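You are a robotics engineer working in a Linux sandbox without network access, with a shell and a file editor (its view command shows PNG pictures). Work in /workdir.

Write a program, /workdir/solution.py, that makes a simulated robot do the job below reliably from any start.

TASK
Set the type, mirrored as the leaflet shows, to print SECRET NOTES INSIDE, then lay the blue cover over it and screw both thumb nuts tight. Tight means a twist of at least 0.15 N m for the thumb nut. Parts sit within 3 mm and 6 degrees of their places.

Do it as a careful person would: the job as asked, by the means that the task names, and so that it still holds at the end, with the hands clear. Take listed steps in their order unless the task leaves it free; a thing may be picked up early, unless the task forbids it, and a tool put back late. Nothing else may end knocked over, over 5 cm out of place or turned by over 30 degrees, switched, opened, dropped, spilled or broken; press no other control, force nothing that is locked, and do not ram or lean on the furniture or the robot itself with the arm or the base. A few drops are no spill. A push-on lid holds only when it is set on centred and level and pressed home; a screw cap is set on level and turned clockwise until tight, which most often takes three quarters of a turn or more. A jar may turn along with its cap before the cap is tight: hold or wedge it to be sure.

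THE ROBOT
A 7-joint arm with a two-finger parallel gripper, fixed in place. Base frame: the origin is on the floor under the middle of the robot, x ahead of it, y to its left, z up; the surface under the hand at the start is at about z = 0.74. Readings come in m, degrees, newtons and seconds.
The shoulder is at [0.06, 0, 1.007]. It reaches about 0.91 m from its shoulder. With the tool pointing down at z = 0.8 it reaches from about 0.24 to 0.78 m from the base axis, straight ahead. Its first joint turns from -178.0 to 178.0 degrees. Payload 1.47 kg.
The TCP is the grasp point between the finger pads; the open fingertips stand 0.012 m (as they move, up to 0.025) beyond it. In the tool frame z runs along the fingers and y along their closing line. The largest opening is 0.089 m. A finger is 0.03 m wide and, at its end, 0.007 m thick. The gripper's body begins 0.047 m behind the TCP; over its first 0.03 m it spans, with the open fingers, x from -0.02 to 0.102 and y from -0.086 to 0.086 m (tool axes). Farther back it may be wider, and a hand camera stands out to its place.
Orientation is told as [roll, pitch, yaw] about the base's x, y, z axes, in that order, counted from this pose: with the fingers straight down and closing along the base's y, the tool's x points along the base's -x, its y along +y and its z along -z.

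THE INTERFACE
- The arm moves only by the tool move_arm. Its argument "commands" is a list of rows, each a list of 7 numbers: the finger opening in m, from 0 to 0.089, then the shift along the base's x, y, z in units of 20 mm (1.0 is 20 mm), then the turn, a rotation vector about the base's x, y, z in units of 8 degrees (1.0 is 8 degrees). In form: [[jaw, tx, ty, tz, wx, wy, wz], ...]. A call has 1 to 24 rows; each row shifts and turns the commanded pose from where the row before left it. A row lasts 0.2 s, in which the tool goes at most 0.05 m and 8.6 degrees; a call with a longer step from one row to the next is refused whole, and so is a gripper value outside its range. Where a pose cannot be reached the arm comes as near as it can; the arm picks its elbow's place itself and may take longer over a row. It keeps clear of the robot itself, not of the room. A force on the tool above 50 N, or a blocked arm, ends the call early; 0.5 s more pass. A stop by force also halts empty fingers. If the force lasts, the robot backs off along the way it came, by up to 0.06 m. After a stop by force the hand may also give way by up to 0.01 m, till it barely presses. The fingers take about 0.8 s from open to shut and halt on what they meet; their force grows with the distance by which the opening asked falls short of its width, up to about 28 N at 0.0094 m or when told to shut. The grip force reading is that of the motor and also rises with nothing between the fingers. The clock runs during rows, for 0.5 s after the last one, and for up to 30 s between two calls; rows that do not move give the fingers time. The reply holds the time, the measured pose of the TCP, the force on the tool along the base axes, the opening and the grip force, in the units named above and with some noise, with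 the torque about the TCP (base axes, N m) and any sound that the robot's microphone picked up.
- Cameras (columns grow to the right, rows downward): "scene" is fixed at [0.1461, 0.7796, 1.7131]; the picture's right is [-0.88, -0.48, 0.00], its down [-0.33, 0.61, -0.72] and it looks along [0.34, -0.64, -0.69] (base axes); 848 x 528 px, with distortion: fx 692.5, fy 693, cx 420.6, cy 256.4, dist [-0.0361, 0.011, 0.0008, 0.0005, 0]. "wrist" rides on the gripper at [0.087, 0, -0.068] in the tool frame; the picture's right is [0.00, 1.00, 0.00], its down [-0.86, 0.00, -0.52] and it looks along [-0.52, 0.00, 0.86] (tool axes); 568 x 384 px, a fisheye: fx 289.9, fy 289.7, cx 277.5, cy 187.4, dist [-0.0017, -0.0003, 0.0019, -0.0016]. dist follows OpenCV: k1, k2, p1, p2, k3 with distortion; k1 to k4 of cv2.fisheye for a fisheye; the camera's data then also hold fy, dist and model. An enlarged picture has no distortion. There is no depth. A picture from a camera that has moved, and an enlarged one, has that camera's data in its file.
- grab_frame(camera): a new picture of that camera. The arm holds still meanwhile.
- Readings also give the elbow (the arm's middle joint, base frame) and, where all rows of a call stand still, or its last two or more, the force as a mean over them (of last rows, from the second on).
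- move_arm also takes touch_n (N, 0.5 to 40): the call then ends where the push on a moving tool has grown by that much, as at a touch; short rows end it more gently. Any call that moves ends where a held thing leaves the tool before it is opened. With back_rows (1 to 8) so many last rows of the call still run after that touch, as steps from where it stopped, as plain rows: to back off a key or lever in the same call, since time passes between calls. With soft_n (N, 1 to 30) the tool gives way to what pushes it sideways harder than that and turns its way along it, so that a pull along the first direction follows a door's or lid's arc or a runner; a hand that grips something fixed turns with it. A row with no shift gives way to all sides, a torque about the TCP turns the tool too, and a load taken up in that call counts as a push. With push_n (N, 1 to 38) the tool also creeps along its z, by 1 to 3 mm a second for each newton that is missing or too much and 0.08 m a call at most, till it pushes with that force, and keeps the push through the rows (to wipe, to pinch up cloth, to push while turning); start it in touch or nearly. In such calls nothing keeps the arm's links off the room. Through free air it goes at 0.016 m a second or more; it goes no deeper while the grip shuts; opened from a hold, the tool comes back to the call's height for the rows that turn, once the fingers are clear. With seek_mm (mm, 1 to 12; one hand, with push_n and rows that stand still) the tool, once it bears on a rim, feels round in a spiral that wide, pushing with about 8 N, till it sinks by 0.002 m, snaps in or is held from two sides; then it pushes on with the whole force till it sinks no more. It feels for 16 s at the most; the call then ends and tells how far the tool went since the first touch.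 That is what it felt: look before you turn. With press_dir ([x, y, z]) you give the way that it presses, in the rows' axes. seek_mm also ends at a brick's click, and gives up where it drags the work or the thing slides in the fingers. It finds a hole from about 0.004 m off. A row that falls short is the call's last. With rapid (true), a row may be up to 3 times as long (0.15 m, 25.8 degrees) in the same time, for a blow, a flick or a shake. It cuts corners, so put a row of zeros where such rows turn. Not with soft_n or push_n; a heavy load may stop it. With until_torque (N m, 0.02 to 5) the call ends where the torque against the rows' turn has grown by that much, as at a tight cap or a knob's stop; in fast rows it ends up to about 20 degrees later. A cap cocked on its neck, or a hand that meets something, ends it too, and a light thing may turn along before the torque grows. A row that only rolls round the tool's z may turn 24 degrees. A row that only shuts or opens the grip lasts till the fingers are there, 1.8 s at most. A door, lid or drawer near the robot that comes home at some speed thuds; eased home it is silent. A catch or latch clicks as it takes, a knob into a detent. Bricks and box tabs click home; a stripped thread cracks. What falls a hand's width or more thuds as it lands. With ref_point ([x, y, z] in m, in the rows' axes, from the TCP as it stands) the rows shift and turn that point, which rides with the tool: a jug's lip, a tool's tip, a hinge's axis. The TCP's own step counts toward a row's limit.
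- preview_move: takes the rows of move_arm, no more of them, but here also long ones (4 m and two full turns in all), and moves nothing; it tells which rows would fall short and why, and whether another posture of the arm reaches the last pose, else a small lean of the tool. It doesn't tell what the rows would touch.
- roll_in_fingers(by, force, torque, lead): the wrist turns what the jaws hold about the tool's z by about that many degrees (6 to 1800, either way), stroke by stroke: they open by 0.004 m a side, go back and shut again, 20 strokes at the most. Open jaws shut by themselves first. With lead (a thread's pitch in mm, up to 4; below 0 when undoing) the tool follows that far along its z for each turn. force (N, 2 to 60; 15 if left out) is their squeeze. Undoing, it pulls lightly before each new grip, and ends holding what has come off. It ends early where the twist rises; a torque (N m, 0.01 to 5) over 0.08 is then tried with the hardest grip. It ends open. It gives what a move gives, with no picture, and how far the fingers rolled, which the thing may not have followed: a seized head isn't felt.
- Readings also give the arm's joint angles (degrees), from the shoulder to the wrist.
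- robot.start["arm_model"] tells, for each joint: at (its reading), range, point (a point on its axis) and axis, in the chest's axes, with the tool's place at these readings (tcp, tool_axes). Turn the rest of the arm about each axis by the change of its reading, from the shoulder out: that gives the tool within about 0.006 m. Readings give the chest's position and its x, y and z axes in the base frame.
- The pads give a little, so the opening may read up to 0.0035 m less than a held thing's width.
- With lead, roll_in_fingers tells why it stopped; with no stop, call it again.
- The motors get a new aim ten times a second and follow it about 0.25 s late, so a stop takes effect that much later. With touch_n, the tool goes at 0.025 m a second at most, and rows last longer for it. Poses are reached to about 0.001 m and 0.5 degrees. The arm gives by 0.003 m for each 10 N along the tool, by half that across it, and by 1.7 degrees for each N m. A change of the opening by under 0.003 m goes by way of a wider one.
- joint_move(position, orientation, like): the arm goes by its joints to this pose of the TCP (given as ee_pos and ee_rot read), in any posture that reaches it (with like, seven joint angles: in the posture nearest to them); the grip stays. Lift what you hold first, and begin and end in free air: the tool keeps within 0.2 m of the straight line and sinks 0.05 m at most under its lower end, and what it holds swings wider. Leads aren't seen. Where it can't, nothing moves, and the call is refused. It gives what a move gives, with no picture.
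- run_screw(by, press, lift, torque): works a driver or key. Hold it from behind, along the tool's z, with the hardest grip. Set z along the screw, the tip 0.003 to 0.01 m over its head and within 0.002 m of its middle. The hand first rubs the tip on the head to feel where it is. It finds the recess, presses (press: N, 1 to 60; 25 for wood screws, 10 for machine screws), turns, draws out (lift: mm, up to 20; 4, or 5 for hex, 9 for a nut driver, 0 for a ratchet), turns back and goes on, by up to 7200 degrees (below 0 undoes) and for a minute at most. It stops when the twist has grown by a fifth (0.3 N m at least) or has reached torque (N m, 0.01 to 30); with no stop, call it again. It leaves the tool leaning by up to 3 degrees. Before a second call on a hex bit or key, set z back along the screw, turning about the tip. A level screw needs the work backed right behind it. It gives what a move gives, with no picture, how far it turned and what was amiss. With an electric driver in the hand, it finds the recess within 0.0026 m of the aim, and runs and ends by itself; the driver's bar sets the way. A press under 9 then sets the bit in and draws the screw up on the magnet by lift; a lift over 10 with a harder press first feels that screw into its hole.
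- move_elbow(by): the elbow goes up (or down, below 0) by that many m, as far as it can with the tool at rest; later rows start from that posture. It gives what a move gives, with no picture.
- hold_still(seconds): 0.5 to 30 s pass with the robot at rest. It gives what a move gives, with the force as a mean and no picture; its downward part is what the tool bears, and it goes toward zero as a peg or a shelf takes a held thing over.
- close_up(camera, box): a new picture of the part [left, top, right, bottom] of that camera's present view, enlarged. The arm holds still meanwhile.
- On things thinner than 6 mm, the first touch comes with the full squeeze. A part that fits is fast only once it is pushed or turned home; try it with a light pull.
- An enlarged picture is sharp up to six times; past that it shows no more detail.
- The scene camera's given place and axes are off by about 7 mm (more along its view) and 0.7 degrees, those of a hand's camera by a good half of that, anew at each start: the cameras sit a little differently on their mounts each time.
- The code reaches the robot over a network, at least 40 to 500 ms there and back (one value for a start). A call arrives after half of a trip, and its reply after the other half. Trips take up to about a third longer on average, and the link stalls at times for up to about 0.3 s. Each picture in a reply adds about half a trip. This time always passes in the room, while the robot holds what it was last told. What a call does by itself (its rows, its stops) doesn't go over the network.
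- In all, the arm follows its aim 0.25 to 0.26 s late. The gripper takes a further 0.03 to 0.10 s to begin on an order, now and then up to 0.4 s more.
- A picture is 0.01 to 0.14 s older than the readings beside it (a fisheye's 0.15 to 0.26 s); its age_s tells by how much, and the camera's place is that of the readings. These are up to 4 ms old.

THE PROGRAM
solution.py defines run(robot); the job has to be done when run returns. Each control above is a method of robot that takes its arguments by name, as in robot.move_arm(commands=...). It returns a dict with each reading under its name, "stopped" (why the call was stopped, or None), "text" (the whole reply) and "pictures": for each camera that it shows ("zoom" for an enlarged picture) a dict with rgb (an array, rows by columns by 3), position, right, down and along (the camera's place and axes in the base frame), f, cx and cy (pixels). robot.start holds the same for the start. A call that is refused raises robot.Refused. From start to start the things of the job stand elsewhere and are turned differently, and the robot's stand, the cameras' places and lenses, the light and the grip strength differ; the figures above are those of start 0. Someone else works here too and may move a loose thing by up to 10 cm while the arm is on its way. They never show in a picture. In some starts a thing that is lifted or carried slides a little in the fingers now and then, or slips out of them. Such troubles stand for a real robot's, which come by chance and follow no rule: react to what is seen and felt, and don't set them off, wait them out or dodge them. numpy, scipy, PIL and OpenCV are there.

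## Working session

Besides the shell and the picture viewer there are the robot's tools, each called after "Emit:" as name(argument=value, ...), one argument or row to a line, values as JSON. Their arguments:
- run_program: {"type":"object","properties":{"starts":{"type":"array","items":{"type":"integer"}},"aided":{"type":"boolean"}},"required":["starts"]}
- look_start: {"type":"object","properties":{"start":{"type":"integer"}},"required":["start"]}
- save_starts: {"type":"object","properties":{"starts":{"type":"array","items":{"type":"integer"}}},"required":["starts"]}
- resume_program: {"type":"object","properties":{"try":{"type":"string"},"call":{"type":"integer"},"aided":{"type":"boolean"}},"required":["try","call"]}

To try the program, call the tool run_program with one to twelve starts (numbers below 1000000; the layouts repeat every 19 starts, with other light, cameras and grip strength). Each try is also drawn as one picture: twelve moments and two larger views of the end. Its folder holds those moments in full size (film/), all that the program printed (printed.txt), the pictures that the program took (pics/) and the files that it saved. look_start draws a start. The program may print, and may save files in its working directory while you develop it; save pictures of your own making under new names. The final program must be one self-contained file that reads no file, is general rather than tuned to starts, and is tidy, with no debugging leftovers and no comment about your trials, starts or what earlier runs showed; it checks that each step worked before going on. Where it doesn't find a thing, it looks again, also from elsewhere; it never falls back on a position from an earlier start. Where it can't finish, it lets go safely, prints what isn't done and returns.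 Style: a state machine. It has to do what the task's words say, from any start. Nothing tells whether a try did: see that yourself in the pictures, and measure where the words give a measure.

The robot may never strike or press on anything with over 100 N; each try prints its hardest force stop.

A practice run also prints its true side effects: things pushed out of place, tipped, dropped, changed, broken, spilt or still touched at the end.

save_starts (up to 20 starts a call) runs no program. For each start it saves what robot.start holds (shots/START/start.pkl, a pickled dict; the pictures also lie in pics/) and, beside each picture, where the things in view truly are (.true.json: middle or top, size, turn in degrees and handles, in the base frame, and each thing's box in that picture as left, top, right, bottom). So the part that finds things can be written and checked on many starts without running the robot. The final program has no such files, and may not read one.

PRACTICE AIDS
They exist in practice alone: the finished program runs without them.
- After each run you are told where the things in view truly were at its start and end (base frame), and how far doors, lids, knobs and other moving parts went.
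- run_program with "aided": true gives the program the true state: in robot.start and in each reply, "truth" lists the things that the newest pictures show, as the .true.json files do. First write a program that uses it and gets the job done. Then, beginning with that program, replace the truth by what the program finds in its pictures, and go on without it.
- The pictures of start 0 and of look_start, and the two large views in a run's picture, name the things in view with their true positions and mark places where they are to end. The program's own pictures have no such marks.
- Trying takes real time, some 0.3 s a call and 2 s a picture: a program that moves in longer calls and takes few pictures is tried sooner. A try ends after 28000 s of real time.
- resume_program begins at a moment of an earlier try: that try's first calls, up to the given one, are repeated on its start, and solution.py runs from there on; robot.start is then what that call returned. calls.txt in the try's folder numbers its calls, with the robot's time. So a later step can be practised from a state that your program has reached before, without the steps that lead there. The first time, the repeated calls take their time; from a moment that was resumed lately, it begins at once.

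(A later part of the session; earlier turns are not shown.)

```bash
cd /workdir; cat src/e_job.py
```

```text
# ---------------------------------------------------------------- the job

class Stuck(Exception):
    """The job cannot go on."""


class Job:
    """The state machine: each state is a method that returns the next one."""

    def __init__(self, robot):
        self.arm, self.world = Arm(robot), World()
        self.tries = Counter()
        self.far_view = self.target = self.grasp = self.hold = None
        self.margin, self.width, self.misses, self.unsure = 0.0, 0.0, 0, False

    def run(self):
        state = self.locate
        try:
            while state:
                log("STATE", state.__name__, round(time.time() - self.t0), self.target and (self.target.kind, place_of(self.target.pose).round(4).tolist(), round(yaw_of(self.target.pose))))  #DBG
                state = state()
        except (Stuck, self.arm.robot.Refused) as reason:
            self.give_up(reason)
    t0 = time.time()  #DBG

    def attempt(self, what, limit):
        """Count a try at the present step; gives how many came before it."""
        key = (what, len(self.world.set_cells), self.world.covered, len(self.world.tight))
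        self.tries[key] += 1
        if self.tries[key] > limit:
            raise Stuck(f"could not {what}")
        return self.tries[key] - 1

    # -- moving and looking

    def travel(self, goal, rest=1):
        """Go over the things to a pose; False if the hand didn't get there. High poses near the
        base are reached by the joints, since straight moves there turn the shoulder over."""
        arm, world = self.arm, self.world
        opening = max(arm.width, arm.jaw)
        ends = np.array([place_of(arm.pose), place_of(goal)])
        gates = []
        if arm.is_tangled():
            gates = [(frame((x, 0, world.table + 0.29), 180),) * 2 for x in (0.54, 0.48, 0.6)]
        elif ends[:, 2].max() > world.table + GATE_HEIGHT and np.hypot(*ends.T[:2]).min() < GATE_REACH:
            gates = [(world.gate(arm.aim), world.gate(goal))]
        for leave, enter in gates:
            if np.linalg.norm(step_from(arm.aim, leave)[0]) > 0.002:
                arm.follow(world.route(arm.aim, leave, opening))
            arm.mind_elbow(0.02 if arm.is_tangled() else 0.14)
            with suppress(arm.robot.Refused):
                arm.jump(enter)
                break
        arm.mind_elbow(0.14)
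        return arm.follow(world.route(arm.aim, goal, opening), rest)

    def rise(self):
        pose = self.arm.aim
        goal = frame((*pose[:2, 3], max(pose[2, 3], self.world.table + CARRY)), yaw_of(pose), pitch_of(pose))
        return self.arm.go(goal, rest=1)

    def look_down(self, x, y, height=0.33, pitch=25, half=142, aside=(0.0, 0.0)):
        """A picture of the table around a place, from above it or as near as the arm gets."""
        world = self.world
        pose = camera_over([x + aside[0] + 0.004 * (20 - pitch), y + aside[1], world.table + height], 180, pitch)
        outward = place_of(pose) * [1, 1, 0]
        pose = shifted(pose, max(0, 0.28 / np.linalg.norm(outward) - 1) * outward)
        while (not reachable(pose) or gap(pose, OPEN, world.leaflet) < 0.03) and np.hypot(*pose[:2, 3]) > 0.35:
            pose = shifted(pose, -0.02 * outward)
        self.travel(pose, rest=2)
        return self.arm.look((x, y, world.table + 0.02), half)

    def hide_type(self, view, above=PLATE_TOP):
        """Mark what the set type covers, as far as it stands above that height."""
        for index in self.world.set_cells:
            points = block_corners(np.eye(4))
            points[:, 2] = points[:, 2].clip(above - CELL_FLOOR)
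            view.hide(apply(self.world.cell(index), points[0 if above == PLATE_TOP else 8:]))

    def track_plate(self, view):
        """Bring the plate's pose up to date; False if it isn't where it was."""
        world, view = self.world, view.copy()
        self.hide_type(view)
        covers = [cover.pose for cover in world.loose("cover")] + [raised(world.plate, COVER_SEAT)] * world.covered
        for cover, half in itertools.product(covers, (COVER_BODY, COVER_TAB)):
            view.hide(apply(cover, slab(np.add(half, 0.001), 0, COVER_THICK, 1)))
        pose, share = fit_plate(view, world.plate)
        log("plate", place_of(pose)[:2] * 1000, yaw_of(pose), "share", share)  #DBG
        if share > 0.45:
            world.plate = pose
        return share > 0.45

    def refind_plate(self):
        """Look for the plate from above, around where it was; gives the picture."""
        world = self.world
        before = world.plate
        x, y, _ = place_of(before)
        for aside in ((0, 0), (-0.05, 0.12), (-0.05, -0.12)):
            view = self.look_down(x, y, pitch=40, half=190, aside=aside)
            view.hide(world.leaflet)
            for pose in (before, find_plate(view, world.table, (x, y), 0.28, yaw_of(before), 50)[0]):
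                world.plate = pose
                if self.track_plate(view):
                    return view
            world.plate = before
        raise Stuck("the plate is not to be seen")

    def standing(self, view):
        """The blocks and nuts that stand on the table in a picture."""
        world = self.world
        things = [thing for thing in find_blocks(view, world.table) + find_nuts(view, world.table)
                  if world.is_bare(thing.pose)]
        log("seen", [(t.kind, *place_of(t.pose)[:2].round(4).tolist(), round(yaw_of(t.pose), 1), round(float(t.score), 3)) for t in things])  #DBG
        return things

    def notice(self, view):
        things = self.standing(view)
        self.world.learn(things)
        return things

    def suspect(self, views):
        """Note the patches of wood or brass in these pictures that nothing known explains."""
        world = self.world
        for view in views:
            for blob in find_blobs(view, world.unexplained(view)[0], world.table + 0.015):
                if world.within_work([blob], 0.2)[0] and all(
                        np.linalg.norm(blob - other) > 0.025 for other in world.blobs + world.foreign):
                    world.blobs.append(blob)
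        log("blobs", np.array(world.blobs))  #DBG

    def spot_cover(self, view, middle, half, heights=(COVER_REST, 0.0, 0.025, 0.04)):
        """Find the cover in a picture: on its seat, or at about one of these heights over the table."""
        world, view, fits = self.world, view.copy(), []
        self.hide_type(view, NUT_SEAT)
        guesses = [find_cover(view, world.table + height, middle, half)[0] for height in heights]
        for guess in guesses + [raised(world.plate, COVER_SEAT)] * bool(world.type):
            pose, share, found = fit_edges(view, view.blue, guess, cover_edges, FREE, (0.005, 0.003, 0.0015), 0.01)
            log("cover", place_of(pose), yaw_of(pose), lean_of(pose), share, found[3])  #DBG
            if share > 0.5 and found[3] > 50:
                fits.append(Thing("cover", pose, share))
        cover = max(fits, key=lambda fit: fit.score, default=None)
        if cover:
            world.learn([cover])
            world.rest = cover.pose if world.rest is None else world.rest
        return cover

    # -- states: getting to know the table

    def locate(self):
        """Find the leaflet, which is in the way, and the plate."""
        arm, world = self.arm, self.world
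        side = (0.05, 0.25, -0.2, 0.05)[self.attempt("find the plate", 4)]
        arm.jump(camera_over([0.52, side, world.table + 0.44], 180, 55))
        picture = arm.look().picture
        rgb = np.float32(picture["rgb"][180:300, 120:450]).reshape(-1, 3) + 1
        arm.white = np.median(rgb / rgb.mean(1, keepdims=True), axis=0)
        self.far_view = View(picture, arm.width, arm.mount, arm.white)
        leaflet = find_leaflet(self.far_view, world.table)
        if leaflet is None:
            return self.locate
        world.leaflet = tent(leaflet)
        log("leaflet", place_of(leaflet), yaw_of(leaflet), arm.white)  #DBG
        arm.jump(camera_over([0.50, side, world.table + 0.46], 180, 31))
        view = arm.look()
        view.hide(world.leaflet[:len(world.leaflet) // 2])
        world.plate, score = find_plate(view, world.table, (0.56, side), 0.48)
        log("plate found", place_of(world.plate), yaw_of(world.plate), score)  #DBG
        return self.calibrate if score > 0.4 else self.locate

    def calibrate(self):
        """Learn from the plate how the camera sits on the hand, then measure the leaflet anew."""
        arm, world = self.arm, self.world
        middle = apply(world.plate, (0, 0, PLATE_TOP))
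        views = []
        for yaw, pitch in ((90, 0), (90, 48), (180, 15), (270, 48), (270, 0)):
            sight = frame(yaw=yaw, pitch=pitch - 25)[:3, 2]
            far, near = (camera_over(middle + reach * sight, yaw, pitch) for reach in (0.25, 0.15))
            arm.jump(far)
            views.append(arm.look(middle, 160))
            if not pitch:
                arm.feel(near, rest=2)
                views.append(arm.look(middle, 160))
                arm.go(far)
        mount, plate, share = calibrate(views, world.plate)
        if share < 0.4:
            return self.locate
        arm.mount, world.plate, world.table = mount, plate, plate[2, 3]
        self.far_view.set_mount(mount)
        leaflet = find_leaflet(self.far_view, world.table)
        if leaflet is not None:
            world.leaflet = tent(leaflet)
        return self.survey

    def missing(self):
        """What is still needed and not known to lie anywhere."""
        needed = Counter(letter for index, (letter, _, _) in enumerate(CELLS)
                         if index not in self.world.set_cells)
        needed.update(["nut"] * (2 - len(self.world.tight)) + ["cover"] * (not self.world.covered))
        return needed - Counter(thing.kind for thing in self.world.things)

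    def survey(self):
        """Look the table over, tile by tile, until all that is needed has been seen."""
        world = self.world
        turn = self.attempt("find and reach all that is needed", 5)
        self.arm.jaw = OPEN
        world.things, world.foreign, views = [], [], []
        x, y, _ = place_of(world.plate)
        if not world.covered:
            self.spot_cover(self.look_down(x + 0.08, y, 0.36, 31, 190), (x + 0.08, y), 0.35)
        if turn or world.set_cells:
            views.append(self.refind_plate())
        rows = (((0.76, 33), (0.57, 22), (0.38, 14)), ((0.82, 40), (0.66, 28), (0.48, 18), (0.32, 10)))[turn % 2]
        columns = y + 0.25 * (np.arange(len(rows) + 1) - len(rows) / 2)
        for number, (row, pitch) in enumerate(rows):
            for column in columns[::(-1) ** number]:
                if abs(column) < 0.66 and self.missing():
                    views.append(self.look_down(row, column, 0.33 - 0.015 * turn, pitch))
                    self.notice(views[-1])
        log("missing", dict(self.missing()))  #DBG
        if self.missing():
            self.suspect(views)
        return self.choose

    def look_around(self):
        """Something is amiss: look at the plate, and around the place where the thing was last."""
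        world = self.world
        self.arm.jaw, self.hold, self.unsure = OPEN, None, False
        x, y, _ = place_of(self.target.pose)
        side = (-1) ** self.attempt("find the " + self.target.kind + " again", 24)
        views = [self.look_down(x, y, half=175, aside=(0.0, 0.1 * side))]
        if self.target.kind == "cover":
            self.spot_cover(views[0], (x, y), 0.35)
        views.append(self.refind_plate())
        for view in views:
            self.notice(view)
        self.suspect(views)
        return self.choose

    def examine(self):
        """Look at an unexplained patch from three sides and find out what lies there, and how."""
        world = self.world
        self.attempt("tell what lies about", 40)
        self.arm.jaw = OPEN
        blob = world.blobs.pop(0)
        views = [self.look_down(*blob[:2], 0.22, 25, 80, aside)
                 for aside in ((-0.03, 0.09), (0.07, 0.0), (-0.03, -0.09))]
        world.things = [thing for thing in world.things
                        if thing.kind not in (*GLYPHS, "nut") or apart(thing.pose, frame(blob)) > 0.025]
        sightings = [thing for view in views for thing in self.standing(view)]
        world.learn([one for one, other in itertools.combinations(sightings, 2)
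                     if one.kind == other.kind and apart(one.pose, other.pose) < 0.004])
        stray = fit_stray([(view, *world.unexplained(view)) for view in views], blob)
        if stray is None or stray.score < (0.8 if world.within_work([blob], 0.03)[0] else 0.9):
            world.foreign += [blob] * (stray is not None)
            return self.choose
        log("stray", stray.kind, place_of(stray.pose), stray.pose[:3, 2].round(2), stray.pose[:3, 0].round(2), stray.score)  #DBG
        if (stray.kind == "stray nut" and world.covered and abs(stray.pose[2, 2]) > 0.97
                and apart(stray.pose, self.next_stud()) < 0.004):
            self.target, self.width, world.blobs = stray, 2 * NUT_RADIUS, []
            self.travel(self.nut_hand(NUT_GRIP + 0.03))
            return self.turn_nut
        world.things.append(stray)
        world.blobs = [other for other in world.blobs if np.linalg.norm(other - place_of(stray.pose)) > 0.03]
        return self.choose

    # -- states: taking things

    def next_cell(self):
        return min(set(range(len(CELLS))) - set(self.world.set_cells), default=None)

    def choose(self):
        """Pick the thing that comes next, and of several alike the one that is easiest to take."""
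        world = self.world
        if world.blobs:
            return self.examine
        if self.plan([thing for thing in world.things if thing.kind in STRAY_PARTS]):
            return self.fetch
        if self.next_cell() is not None:
            kind = CELLS[self.next_cell()][0]
        elif len(world.type) < len(CELLS):
            return self.check_type
        elif not world.covered:
            kind = "cover"
        elif len(world.tight) < 2:
            kind = "nut"
        else:
            return self.finish
        if self.plan(world.loose(kind)):
            return self.fetch
        if kind != "cover" and world.loose(kind):
            world.loose(kind)[0].kind = "stray nut" if kind == "nut" else "stray block"
            return self.choose
        return self.survey

    def plan(self, things):
        """Make one of these things the target; False if there is no way to take any."""
        for self.margin in (0.003, 0.0005):
            options = [(thing, self.world.grasp_for(thing, self.margin, 2 * self.misses)) for thing in things]
            options = [(thing, grasp) for thing, grasp in options if grasp]
            if options:
                self.target, self.grasp = min(options, key=lambda option: (
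                    not option[1].final, apart(option[0].pose, self.world.plate)))
                return True
        return False

    def fetch(self):
        """Go above the thing and look at it closely."""
        arm, world, kind = self.arm, self.world, self.target.kind
        looks = self.attempt("take the " + kind, 24)
        arm.jaw = self.grasp.opening
        above = raised(self.grasp.hand, APPROACH)
        self.travel(above, rest=2)
        if kind in STRAY_PARTS:
            return self.take
        world.forget(self.target)
        place = place_of(self.target.pose)
        if kind == "cover":
            view = arm.look(apply(above, (-0.06, 0, -0.085)), 170)
            seen = [self.spot_cover(view, place, 0.16, [place[2] - world.table])]
        else:
            seen = self.notice(arm.look(place + 0.015 * UP, 80))
        seen = [thing for thing in seen if thing and thing.kind == kind and apart(thing.pose, self.target.pose) < 0.012]
        if not seen:
            world.blobs += [place + 0.015 * UP] * (kind != "cover")
            return self.look_around
        if not self.plan(seen):
            return self.choose
        shift, turn = step_from(above, raised(self.grasp.hand, APPROACH))
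        if np.linalg.norm(shift) > 0.006 or np.linalg.norm(turn) > 6:
            if looks % 3 < 2:
                return self.fetch
            arm.jaw = self.grasp.opening
            self.travel(raised(self.grasp.hand, APPROACH))
        return self.take

    def take(self):
        """Go down to the thing and shut the fingers on it."""
        arm, kind, grasp = self.arm, self.target.kind, self.grasp
        log("grasp", place_of(grasp.hand), yaw_of(grasp.hand), pitch_of(grasp.hand), grasp.final, grasp.release, grasp.width, grasp.opening)  #DBG
        self.world.forget(self.target)
        self.width = 0.0
        if arm.feel(raised(grasp.hand, 0.002)):
            arm.settle(grasp.hand, 0.0012 if kind in GLYPHS else 0.0005, 3)
            hold = inverse(arm.pose) @ self.target.pose
            self.width = arm.grip(0.0)
        exact = grasp.final and kind not in STRAY_PARTS
        if not (-0.004 < self.width - grasp.width < 0.002 if exact else abs(self.width - grasp.width) < 0.009):
            self.misses += 1
            arm.grip(grasp.opening)
            self.rise()
            return self.look_around
        self.misses = 0
        self.hold = frame((hold[0, 3], 0, hold[2, 3]), pitch=-pitch_of(arm.pose))
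        if exact:
            return {"cover": self.carry_cover, "nut": self.start_nut}.get(kind, self.set_block)
        if kind in STRAY_PARTS:
            self.hold = grasp.hold
        elif kind in GLYPHS:
            self.hold = self.hold @ frame(yaw=round(yaw_of(hold) / 90) * 90)
        return self.park

    def holding(self):
        return self.arm.width > 0.6 * self.width

    def dropped(self):
        """The thing has left the fingers: look for it below."""
        log("DROPPED", self.target.kind)  #DBG
        self.target = Thing(self.target.kind, self.arm.pose)
        self.hold = None
        self.rise()
        return self.check_cover if self.target.kind == "cover" else self.look_around

    def put_back(self):
        """The held thing can't go to its place now: put it down, and then look at the work."""
        if self.holding():
            self.rise()
        if not self.holding():
            return self.dropped
        self.unsure = True
        return self.return_cover if self.target.kind == "cover" else self.park

    def set_down(self, hand):
        """Carry the held thing there and lower it until it bears; False if it stopped too high."""
        arm = self.arm
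        there = self.travel(raised(hand, APPROACH), rest=0)
        if there and self.holding() and arm.feel(raised(hand, 0.004), 3.0) and self.holding():
            arm.lower(0.012, 3.0, 0.0015)
        return self.holding() and arm.pose[2, 3] < hand[2, 3] + 0.015 and apart(arm.pose, hand) < 0.01

    def park(self):
        """Put the held thing down where it can be taken the right way."""
        arm, world, kind = self.arm, self.world, self.target.kind
        self.attempt("put down the " + kind, 12)
        pitch = pitch_of(arm.aim) if self.grasp.release is None else self.grasp.release
        hand = world.parking(kind, self.hold, pitch, self.width + 0.014, 0.3 * place_of(world.plate) + 0.7 * place_of(arm.pose))
        if hand is None:
            raise Stuck("there is no free place on the table")
        log("parking", place_of(hand), twist_of(hand), pitch_of(hand), lean_of(hand @ self.hold))  #DBG
        self.target = Thing(kind, hand @ self.hold)
        if not self.set_down(hand):
            world.things.append(Thing("something", self.target.pose))
            return self.put_back
        arm.grip(self.width + 0.014)
        self.hold = None
        self.rise()
        if kind in STRAY_PARTS:
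            self.unsure |= not self.notice(self.look_down(*self.target.pose[:2, 3], 0.22, 25, 45))
        else:
            world.learn([Thing(kind, level(self.target.pose, world.table))])
        return self.look_around if self.unsure else self.choose

    # -- states: the type

    def bring(self, hand):
        """Carry the held thing to a pose just above the plate; False if it didn't get there."""
        arm = self.arm
        if arm.pose[2, 3] > hand[2, 3] + 0.015 or apart(arm.pose, hand) > 0.015:
            if not self.travel(raised(hand, 0.03), rest=0):
                return False
        return (self.holding() and arm.feel(hand, 4.0, rest=2) and self.holding()
                and np.linalg.norm(step_from(arm.pose, hand)[1]) < 3)

    def set_block(self):
        """Stand the held block in its cell."""
        arm, world, index = self.arm, self.world, self.next_cell()
        if self.attempt("set the " + self.target.kind, 16) % 4 == 3:
            return self.put_back
        if not self.bring(world.cell(index) @ frame((-0.005, 0, 0.019)) @ inverse(self.hold)):
            return self.put_back
        view = arm.look(apply(arm.pose @ self.hold, (-0.03, 0, 0)), 135)
        hold = fit_held_block(view, self.target.kind, self.hold)
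        if hold is None or abs(pitch_of(hold)) > 20:
            return self.put_back
        self.hold = hold
        view.hide(block_corners(view.hand @ hold))
        if not self.track_plate(view):
            return self.put_back
        if not self.insert(world.cell(index) @ inverse(hold)):
            return self.set_block if self.holding() else self.dropped
        self.target = Thing(self.target.kind, level(arm.pose @ hold, world.table + CELL_FLOOR))
        arm.grip(self.grasp.width + 0.006)
        self.hold = None
        self.rise()
        return self.check_block

    def insert(self, seated):
        """Lower the block into its cell, feeling for the cell if it meets the rim. False if it was
        lifted off again; one that sticks stays, since pulling it would lift the plate."""
        arm, depth = self.arm, PLATE_TOP - CELL_FLOOR
        ready = raised(seated, depth + 0.002)
        if arm.feel(ready, 4.0):
            arm.settle(ready)
            log("aim error", (place_of(arm.pose) - place_of(ready)) * 1000)  #DBG
            arm.lower(depth + 0.007, 5.0)
        log("insert", (place_of(arm.pose) - place_of(seated)) * 1000)  #DBG
        rim = arm.pose[2, 3] - seated[2, 3]
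        if self.holding() and 0.0025 < rim < depth + 0.002:
            arm.lower(0.008, 9.0, 0.001)
            log("press", (place_of(arm.pose) - place_of(seated)) * 1000)  #DBG
        calm = True
        if self.holding() and max(0.0025, rim - 0.004) < arm.pose[2, 3] - seated[2, 3] < depth + 0.002:
            calm = arm.seek(2.5)
            log("seek", (place_of(arm.pose) - place_of(seated)) * 1000)  #DBG
        if self.holding() and calm and arm.pose[2, 3] - seated[2, 3] < max(0.0025, rim - 0.005):
            return True
        if rim > 0.0025:
            self.hold = raised(self.hold, np.clip(depth + 0.0003 - rim, -0.008, 0.002))
        return not arm.withdraw(0.012) and self.holding()

    def stands(self, view, letter, near):
        """The pose of the block that stands there, or None."""
        pose, likeness = fit_letter(view, letter, near)
        log("in cell", letter, apply(inverse(near), place_of(pose))[:2] * 1000, wrap(yaw_of(pose) - yaw_of(near)), likeness)  #DBG
        return pose if likeness > 0.85 and apart(pose, near) < 0.0025 and abs(wrap(yaw_of(pose) - yaw_of(near))) < 6 else None

    def check_block(self):
        """See that the block stands where it was left, and how far the plate has given way."""
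        world, index = self.world, self.next_cell()
        view = self.arm.look(apply(world.cell(index), (-0.02, 0, 0.01)), 110)
        pose = self.stands(view, self.target.kind, self.target.pose)
        if pose is None:
            return self.look_around
        world.set_cells.append(index)
        if apart(pose, world.cell(index)) > 0.002:
            world.plate = shifted(world.plate, place_of(pose) - place_of(world.cell(index)))
        self.track_plate(view)
        return self.choose

    def read_type(self, view):
        """Note how the blocks that show their right letter stand on the plate."""
        world = self.world
        for index, (letter, _, _) in enumerate(CELLS):
            pose = self.stands(view, letter, world.cell(index))
            if pose is not None:
                world.type[index] = inverse(world.plate) @ pose

    def check_type(self):
        """Read the whole type before it is covered. A wrong block has to come out again, and so
        have those after it in its line, which leave the fingers no room."""
        world = self.world
        self.arm.jaw = OPEN
        turn = self.attempt("read the type", 12) % 3
        x, y, _ = place_of(world.plate)
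        view = self.look_down(x, y, 0.24, 25, 165, ((0, 0), (-0.03, 0.04), (0.02, -0.04))[turn])
        if not self.track_plate(view):
            self.refind_plate()
            return self.check_type
        self.read_type(view)
        wrong = [index for index in world.set_cells if index not in world.type]
        if not wrong or turn < 2:
            return self.choose
        after = [index for index in world.type if any(other < index and CELLS[other][2] == CELLS[index][2] for other in wrong)]
        world.things += [Thing("stray block", world.cell(index)) for index in after]
        world.set_cells, world.type = list(set(world.type) - set(after)), {}
        self.target = Thing("stray block", world.cell(wrong[0]))
        return self.look_around
```

```bash
cd /workdir; cat src/f_rest.py
```

```text
    # -- states: the cover

    def fit_held_cover(self):
        """Look at the cover in the fingers; gives the picture, or None if it isn't seen."""
        view = self.arm.look(apply(self.arm.pose @ self.hold, (0.04, 0, 0)), 170)
        fits = [fit_edges(view, view.blue, view.hand @ frame(pitch=droop) @ self.hold, cover_edges,
                          FREE, (0.004, 0.002, 0.001), 0.01) for droop in (0, -4, 4, -8)]
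        pose, share, found = max(fits, key=lambda fit: fit[1])
        hold = inverse(view.hand) @ pose
        log("held cover", place_of(hold) * 1000, yaw_of(hold), pitch_of(hold), lean_of(hold), "share", share, found[3], "at", place_of(pose) * 1000, yaw_of(pose), pitch_of(pose))  #DBG
        if share < 0.5:
            return None
        self.hold = hold
        return view

    def track_type(self, view):
        """Bring the plate's pose up to date by the letters; False if too few are where they were."""
        world, pairs = self.world, []
        for index, stood in world.type.items():
            if view.sees(apply(world.plate @ stood, FACE[::7])).all():
                pose, likeness = fit_letter(view, CELLS[index][0], world.plate @ stood)
                if likeness > 0.85:
                    pairs.append((place_of(stood), place_of(pose)))
        if len(pairs) < 3:
            return False
        stood, seen = np.transpose(pairs, (1, 0, 2))
        fit = least_squares(lambda x: 1000 * (apply(nudged(world.plate, x, LEVEL), stood) - seen)[:, :2].ravel(),
                            np.zeros(3), loss="cauchy", f_scale=0.3)
        log("type", len(pairs), fit.x, fit.fun.round(2))  #DBG
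        world.plate = nudged(world.plate, fit.x, LEVEL)
        return True

    def cover_hand(self, height):
        """The hand pose that holds the cover so high over its seat."""
        hands = [self.world.plate @ frame((0, 0, COVER_SEAT + height), yaw) @ inverse(self.hold) for yaw in (0, 180)]
        return min(hands, key=lambda hand: abs(twist_of(hand) - twist_of(self.arm.pose)))

    def carry_cover(self):
        """Bring the cover over the plate, high enough that it may droop."""
        if self.bring(self.cover_hand(0.045)) and self.fit_held_cover():
            return self.lay_cover
        return self.put_back

    def lay_cover(self):
        """Lower the cover over the type and the studs, until it or the fingertips bear."""
        arm = self.arm
        if self.attempt("lay the cover", 24) % 6 == 5:
            return self.put_back
        view = arm.feel(self.cover_hand(0.029), 3.0, rest=2) and self.holding() and self.fit_held_cover()
        if not view or not self.track_type(view):
            return self.put_back
        ready = self.cover_hand(0.025)
        if arm.feel(ready, 3.0):
            arm.settle(ready, 0.0003, 5, 0.15)
            log("aim error", step_from(ready, arm.pose)[0] * 1000, step_from(ready, arm.pose)[1])  #DBG
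            arm.lower(0.027, 3.0, 0.002)
        log("cover lowered", step_from(self.cover_hand(0), arm.pose)[0] * 1000, step_from(ready, arm.pose)[1])  #DBG
        if not self.holding():
            return self.dropped
        if arm.pose[2, 3] > self.cover_hand(0.011)[2, 3]:
            arm.feel(raised(arm.aim, ready[2, 3] + 0.004 - arm.aim[2, 3]), 10.0)
            return self.lay_cover
        arm.grip(self.grasp.opening)
        self.hold = None
        self.rise()
        return self.check_cover

    def return_cover(self):
        """Put the cover back on its rest; the type is then read anew."""
        arm, world = self.arm, self.world
        self.attempt("put the cover back", 4)
        hands = [level(world.rest, world.table + COVER_REST) @ frame(yaw=yaw) @ inverse(self.hold) for yaw in (0, 180)]
        hand = min(hands, key=lambda hand: (not reachable(hand), abs(twist_of(hand) - twist_of(arm.pose))))
        if not self.set_down(hand):
            return self.put_back
        self.target, world.type = Thing("cover", hand @ self.hold), {}
        arm.grip(self.grasp.opening)
        self.hold = None
        self.rise()
        return self.look_around

    def check_cover(self):
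        """See whether the cover lies flat on the plate; if not, it is a loose thing again."""
        world = self.world
        self.arm.jaw = OPEN
        x, y, _ = place_of(world.plate)
        view = self.look_down(x, y, 0.26, 25, 190)
        cover = self.spot_cover(view, (x, y), 0.25, (COVER_SEAT, 0.0, 0.028, 0.04))
        if not cover:
            return self.look_around
        self.track_plate(view)
        off = inverse(raised(world.plate, COVER_SEAT)) @ cover.pose
        log("cover on", place_of(off) * 1000, yaw_of(off), lean_of(off), cover.score)  #DBG
        if np.linalg.norm(place_of(off)) < 0.004 and lean_of(off) < 2:
            world.forget(cover)
            world.covered = True
            self.read_type(view)
        return self.choose

    # -- states: the nuts

    def next_stud(self):
        return self.world.stud(1 if 1 not in self.world.tight else -1)

    def nut_hand(self, height, twist=335):
        """The hand pose, ready to turn clockwise, in which the TCP is so high over the stud's foot."""
        place = place_of(self.next_stud()) + height * UP
        return frame(place, azimuth(place) + twist)

    def start_nut(self):
        """Set the held nut on its stud."""
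        arm = self.arm
        if self.attempt("set a nut on its stud", 16) % 4 == 3:
            return self.put_back
        if not self.bring(self.nut_hand(STUD_TOP + 0.008) @ inverse(self.hold)):
            return self.put_back
        view = arm.look(apply(arm.pose @ self.hold, (-0.03, 0, 0)), 150)
        for freedom in (0, 2):
            pose, share, found = fit_edges(view, view.tint / 200, view.hand @ self.hold, nut_edges,
                                           (freedom,), (0.005, 0.002, 0.0015), 0.01, 0.0006)
            hold = inverse(view.hand) @ pose
            log("held nut", (place_of(hold) - place_of(self.hold)) * 1000, place_of(self.hold) * 1000, share, found[3])  #DBG
            if share > 0.4 and (apart(hold, self.hold) < 0.0013 or self.tries["missed the stud"] % 2):
                self.hold = hold
                break
        view.hide(nut_corners(pose))
        if not (self.track_type(view) or self.track_plate(view)):
            return self.put_back
        ready = self.nut_hand(STUD_TOP + 0.003) @ inverse(self.hold)
        if arm.feel(ready, 3.0):
            arm.settle(ready)
            log("aim error", step_from(ready, arm.pose)[0] * 1000)  #DBG
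            arm.lower(0.009, 5.0, 0.001)
        log("nut touches", step_from(ready, arm.pose)[0] * 1000)  #DBG
        return self.thread_nut if self.holding() else self.dropped

    def thread_nut(self):
        """Turn the nut under a light push, and try with a light pull whether the thread has taken it."""
        arm = self.arm
        arm.send([STILL] * 4, push_n=8.0)
        nut = level(arm.pose @ self.hold, 0)
        log("nut sunk", (arm.pose @ self.hold)[2, 3] - self.world.table)  #DBG
        turns = np.linspace(0, 25 - twist_of(arm.aim), 41)[1:]
        arm.follow([nut @ frame(yaw=turn) @ inverse(nut) @ arm.aim for turn in turns], push_n=6.0)
        low = arm.pose[2, 3]
        arm.send([(0.0045 * UP, np.zeros(3))] + [STILL] * 3)
        pull = -arm.reply["mean force"][2]
        log("pull", pull, arm.pose[2, 3] - low, (arm.pose @ self.hold)[2, 3] - self.world.table)  #DBG
        if not self.holding():
            return self.dropped
        if pull > 2.0 or arm.pose[2, 3] < low + 0.0008:
            arm.send([(-0.002 * UP, np.zeros(3))])
            self.hold = None
            return self.turn_nut
        self.tries["missed the stud"] += 1
        sunk = self.world.table + STUD_TOP - (level(arm.pose, low) @ self.hold)[2, 3]
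        if abs(sunk) < 0.006:
            self.hold = raised(self.hold, sunk - 0.001)
        arm.send([(0.006 * UP, np.zeros(3))] * 2 + [STILL])
        arm.aim = arm.pose
        return self.start_nut

    def straddle(self, twist):
        """Let go of the nut, turn back and centre the open fingers on it."""
        arm = self.arm
        arm.grip(NUT_OPENING)
        arm.aim = arm.pose
        arm.roll(twist - twist_of(arm.aim))
        arm.feel(self.nut_hand(NUT_GRIP, twist), 4.0, rest=2)
        view = arm.look(apply(arm.pose, (-0.03, 0, -0.02)), 150)
        for height in (NUT_SEAT, STUD_TOP - 0.004):
            view.hide(nut_corners(raised(self.next_stud(), height)))
        if not self.track_type(view):
            self.track_plate(view)
        arm.settle(self.nut_hand(NUT_GRIP, twist), 0.0004, 3)

    def turn_nut(self):
        """Give the nut one stroke of the wrist."""
        arm = self.arm
        self.attempt("screw a nut down", 16)
        self.straddle(335)
        arm.grip(0.0)
        if not self.holding():
            return self.dropped
        arm.send([(-0.002 * UP, np.zeros(3))])
        free = arm.roll(25 - twist_of(arm.aim), until_torque=0.12)
        log("stroke", free, twist_of(arm.pose), arm.pose[2, 3] - self.world.table)  #DBG
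        return self.turn_nut if free else self.tighten_nut

    def tighten_nut(self):
        """Tighten the nut by torque, and see that it has come all the way down. The first stroke
        asks for all that the fingers can give; where they slip, the next asks for less."""
        arm = self.arm
        torque = TORQUES[self.attempt("tighten a nut", len(TORQUES))]
        self.straddle(250)
        tight = arm.twist(torque)
        seat = raised(self.next_stud(), NUT_SEAT)
        depth = stud_depth(arm.look(place_of(seat) + NUT_HEIGHT * UP, 60), seat)
        log("tight", tight, depth, arm.reply.get("fingers rolled"))  #DBG
        if not tight or depth is None or depth > 0.002:
            return self.turn_nut
        self.world.tight.append(-1 if 1 in self.world.tight else 1)
        self.rise()
        return self.choose

    # -- states: the end

    def finish(self):
        """Take the hand away."""
        self.arm.jaw = OPEN
        x, y, _ = place_of(self.world.plate)
        self.track_plate(self.look_down(x, y, 0.24, 25, 165))
        print("The type is set, the cover lies on it and both thumb nuts are tight.")

    def give_up(self, reason):
        """Put down what is held, take the hand away and tell what is left undone."""
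        arm, world = self.arm, self.world
        with suppress(Stuck, arm.robot.Refused):
            if self.hold is not None and self.holding():
                self.tries.clear()
                self.rise()
                (self.return_cover if self.target.kind == "cover" else self.park)()
        with suppress(arm.robot.Refused):
            if self.hold is not None and self.holding():
                arm.lower(arm.pose[2, 3] - world.table, 3.0, 0.005)
            arm.grip(min(OPEN, arm.width + 0.008))
            self.rise()
        undone = {f"{len(CELLS) - len(world.set_cells)} blocks are not set": self.next_cell() is not None,
                  "the cover is not on": not world.covered,
                  f"{2 - len(world.tight)} thumb nuts are not tight": len(world.tight) < 2}
        print(f"Stopped: {reason}. Not done: " + ", ".join(text for text in undone if undone[text]) + ".")

def run(robot):
    _LOG.append(open('log.txt', 'w'))  #DBG
    Job(robot).run()
```

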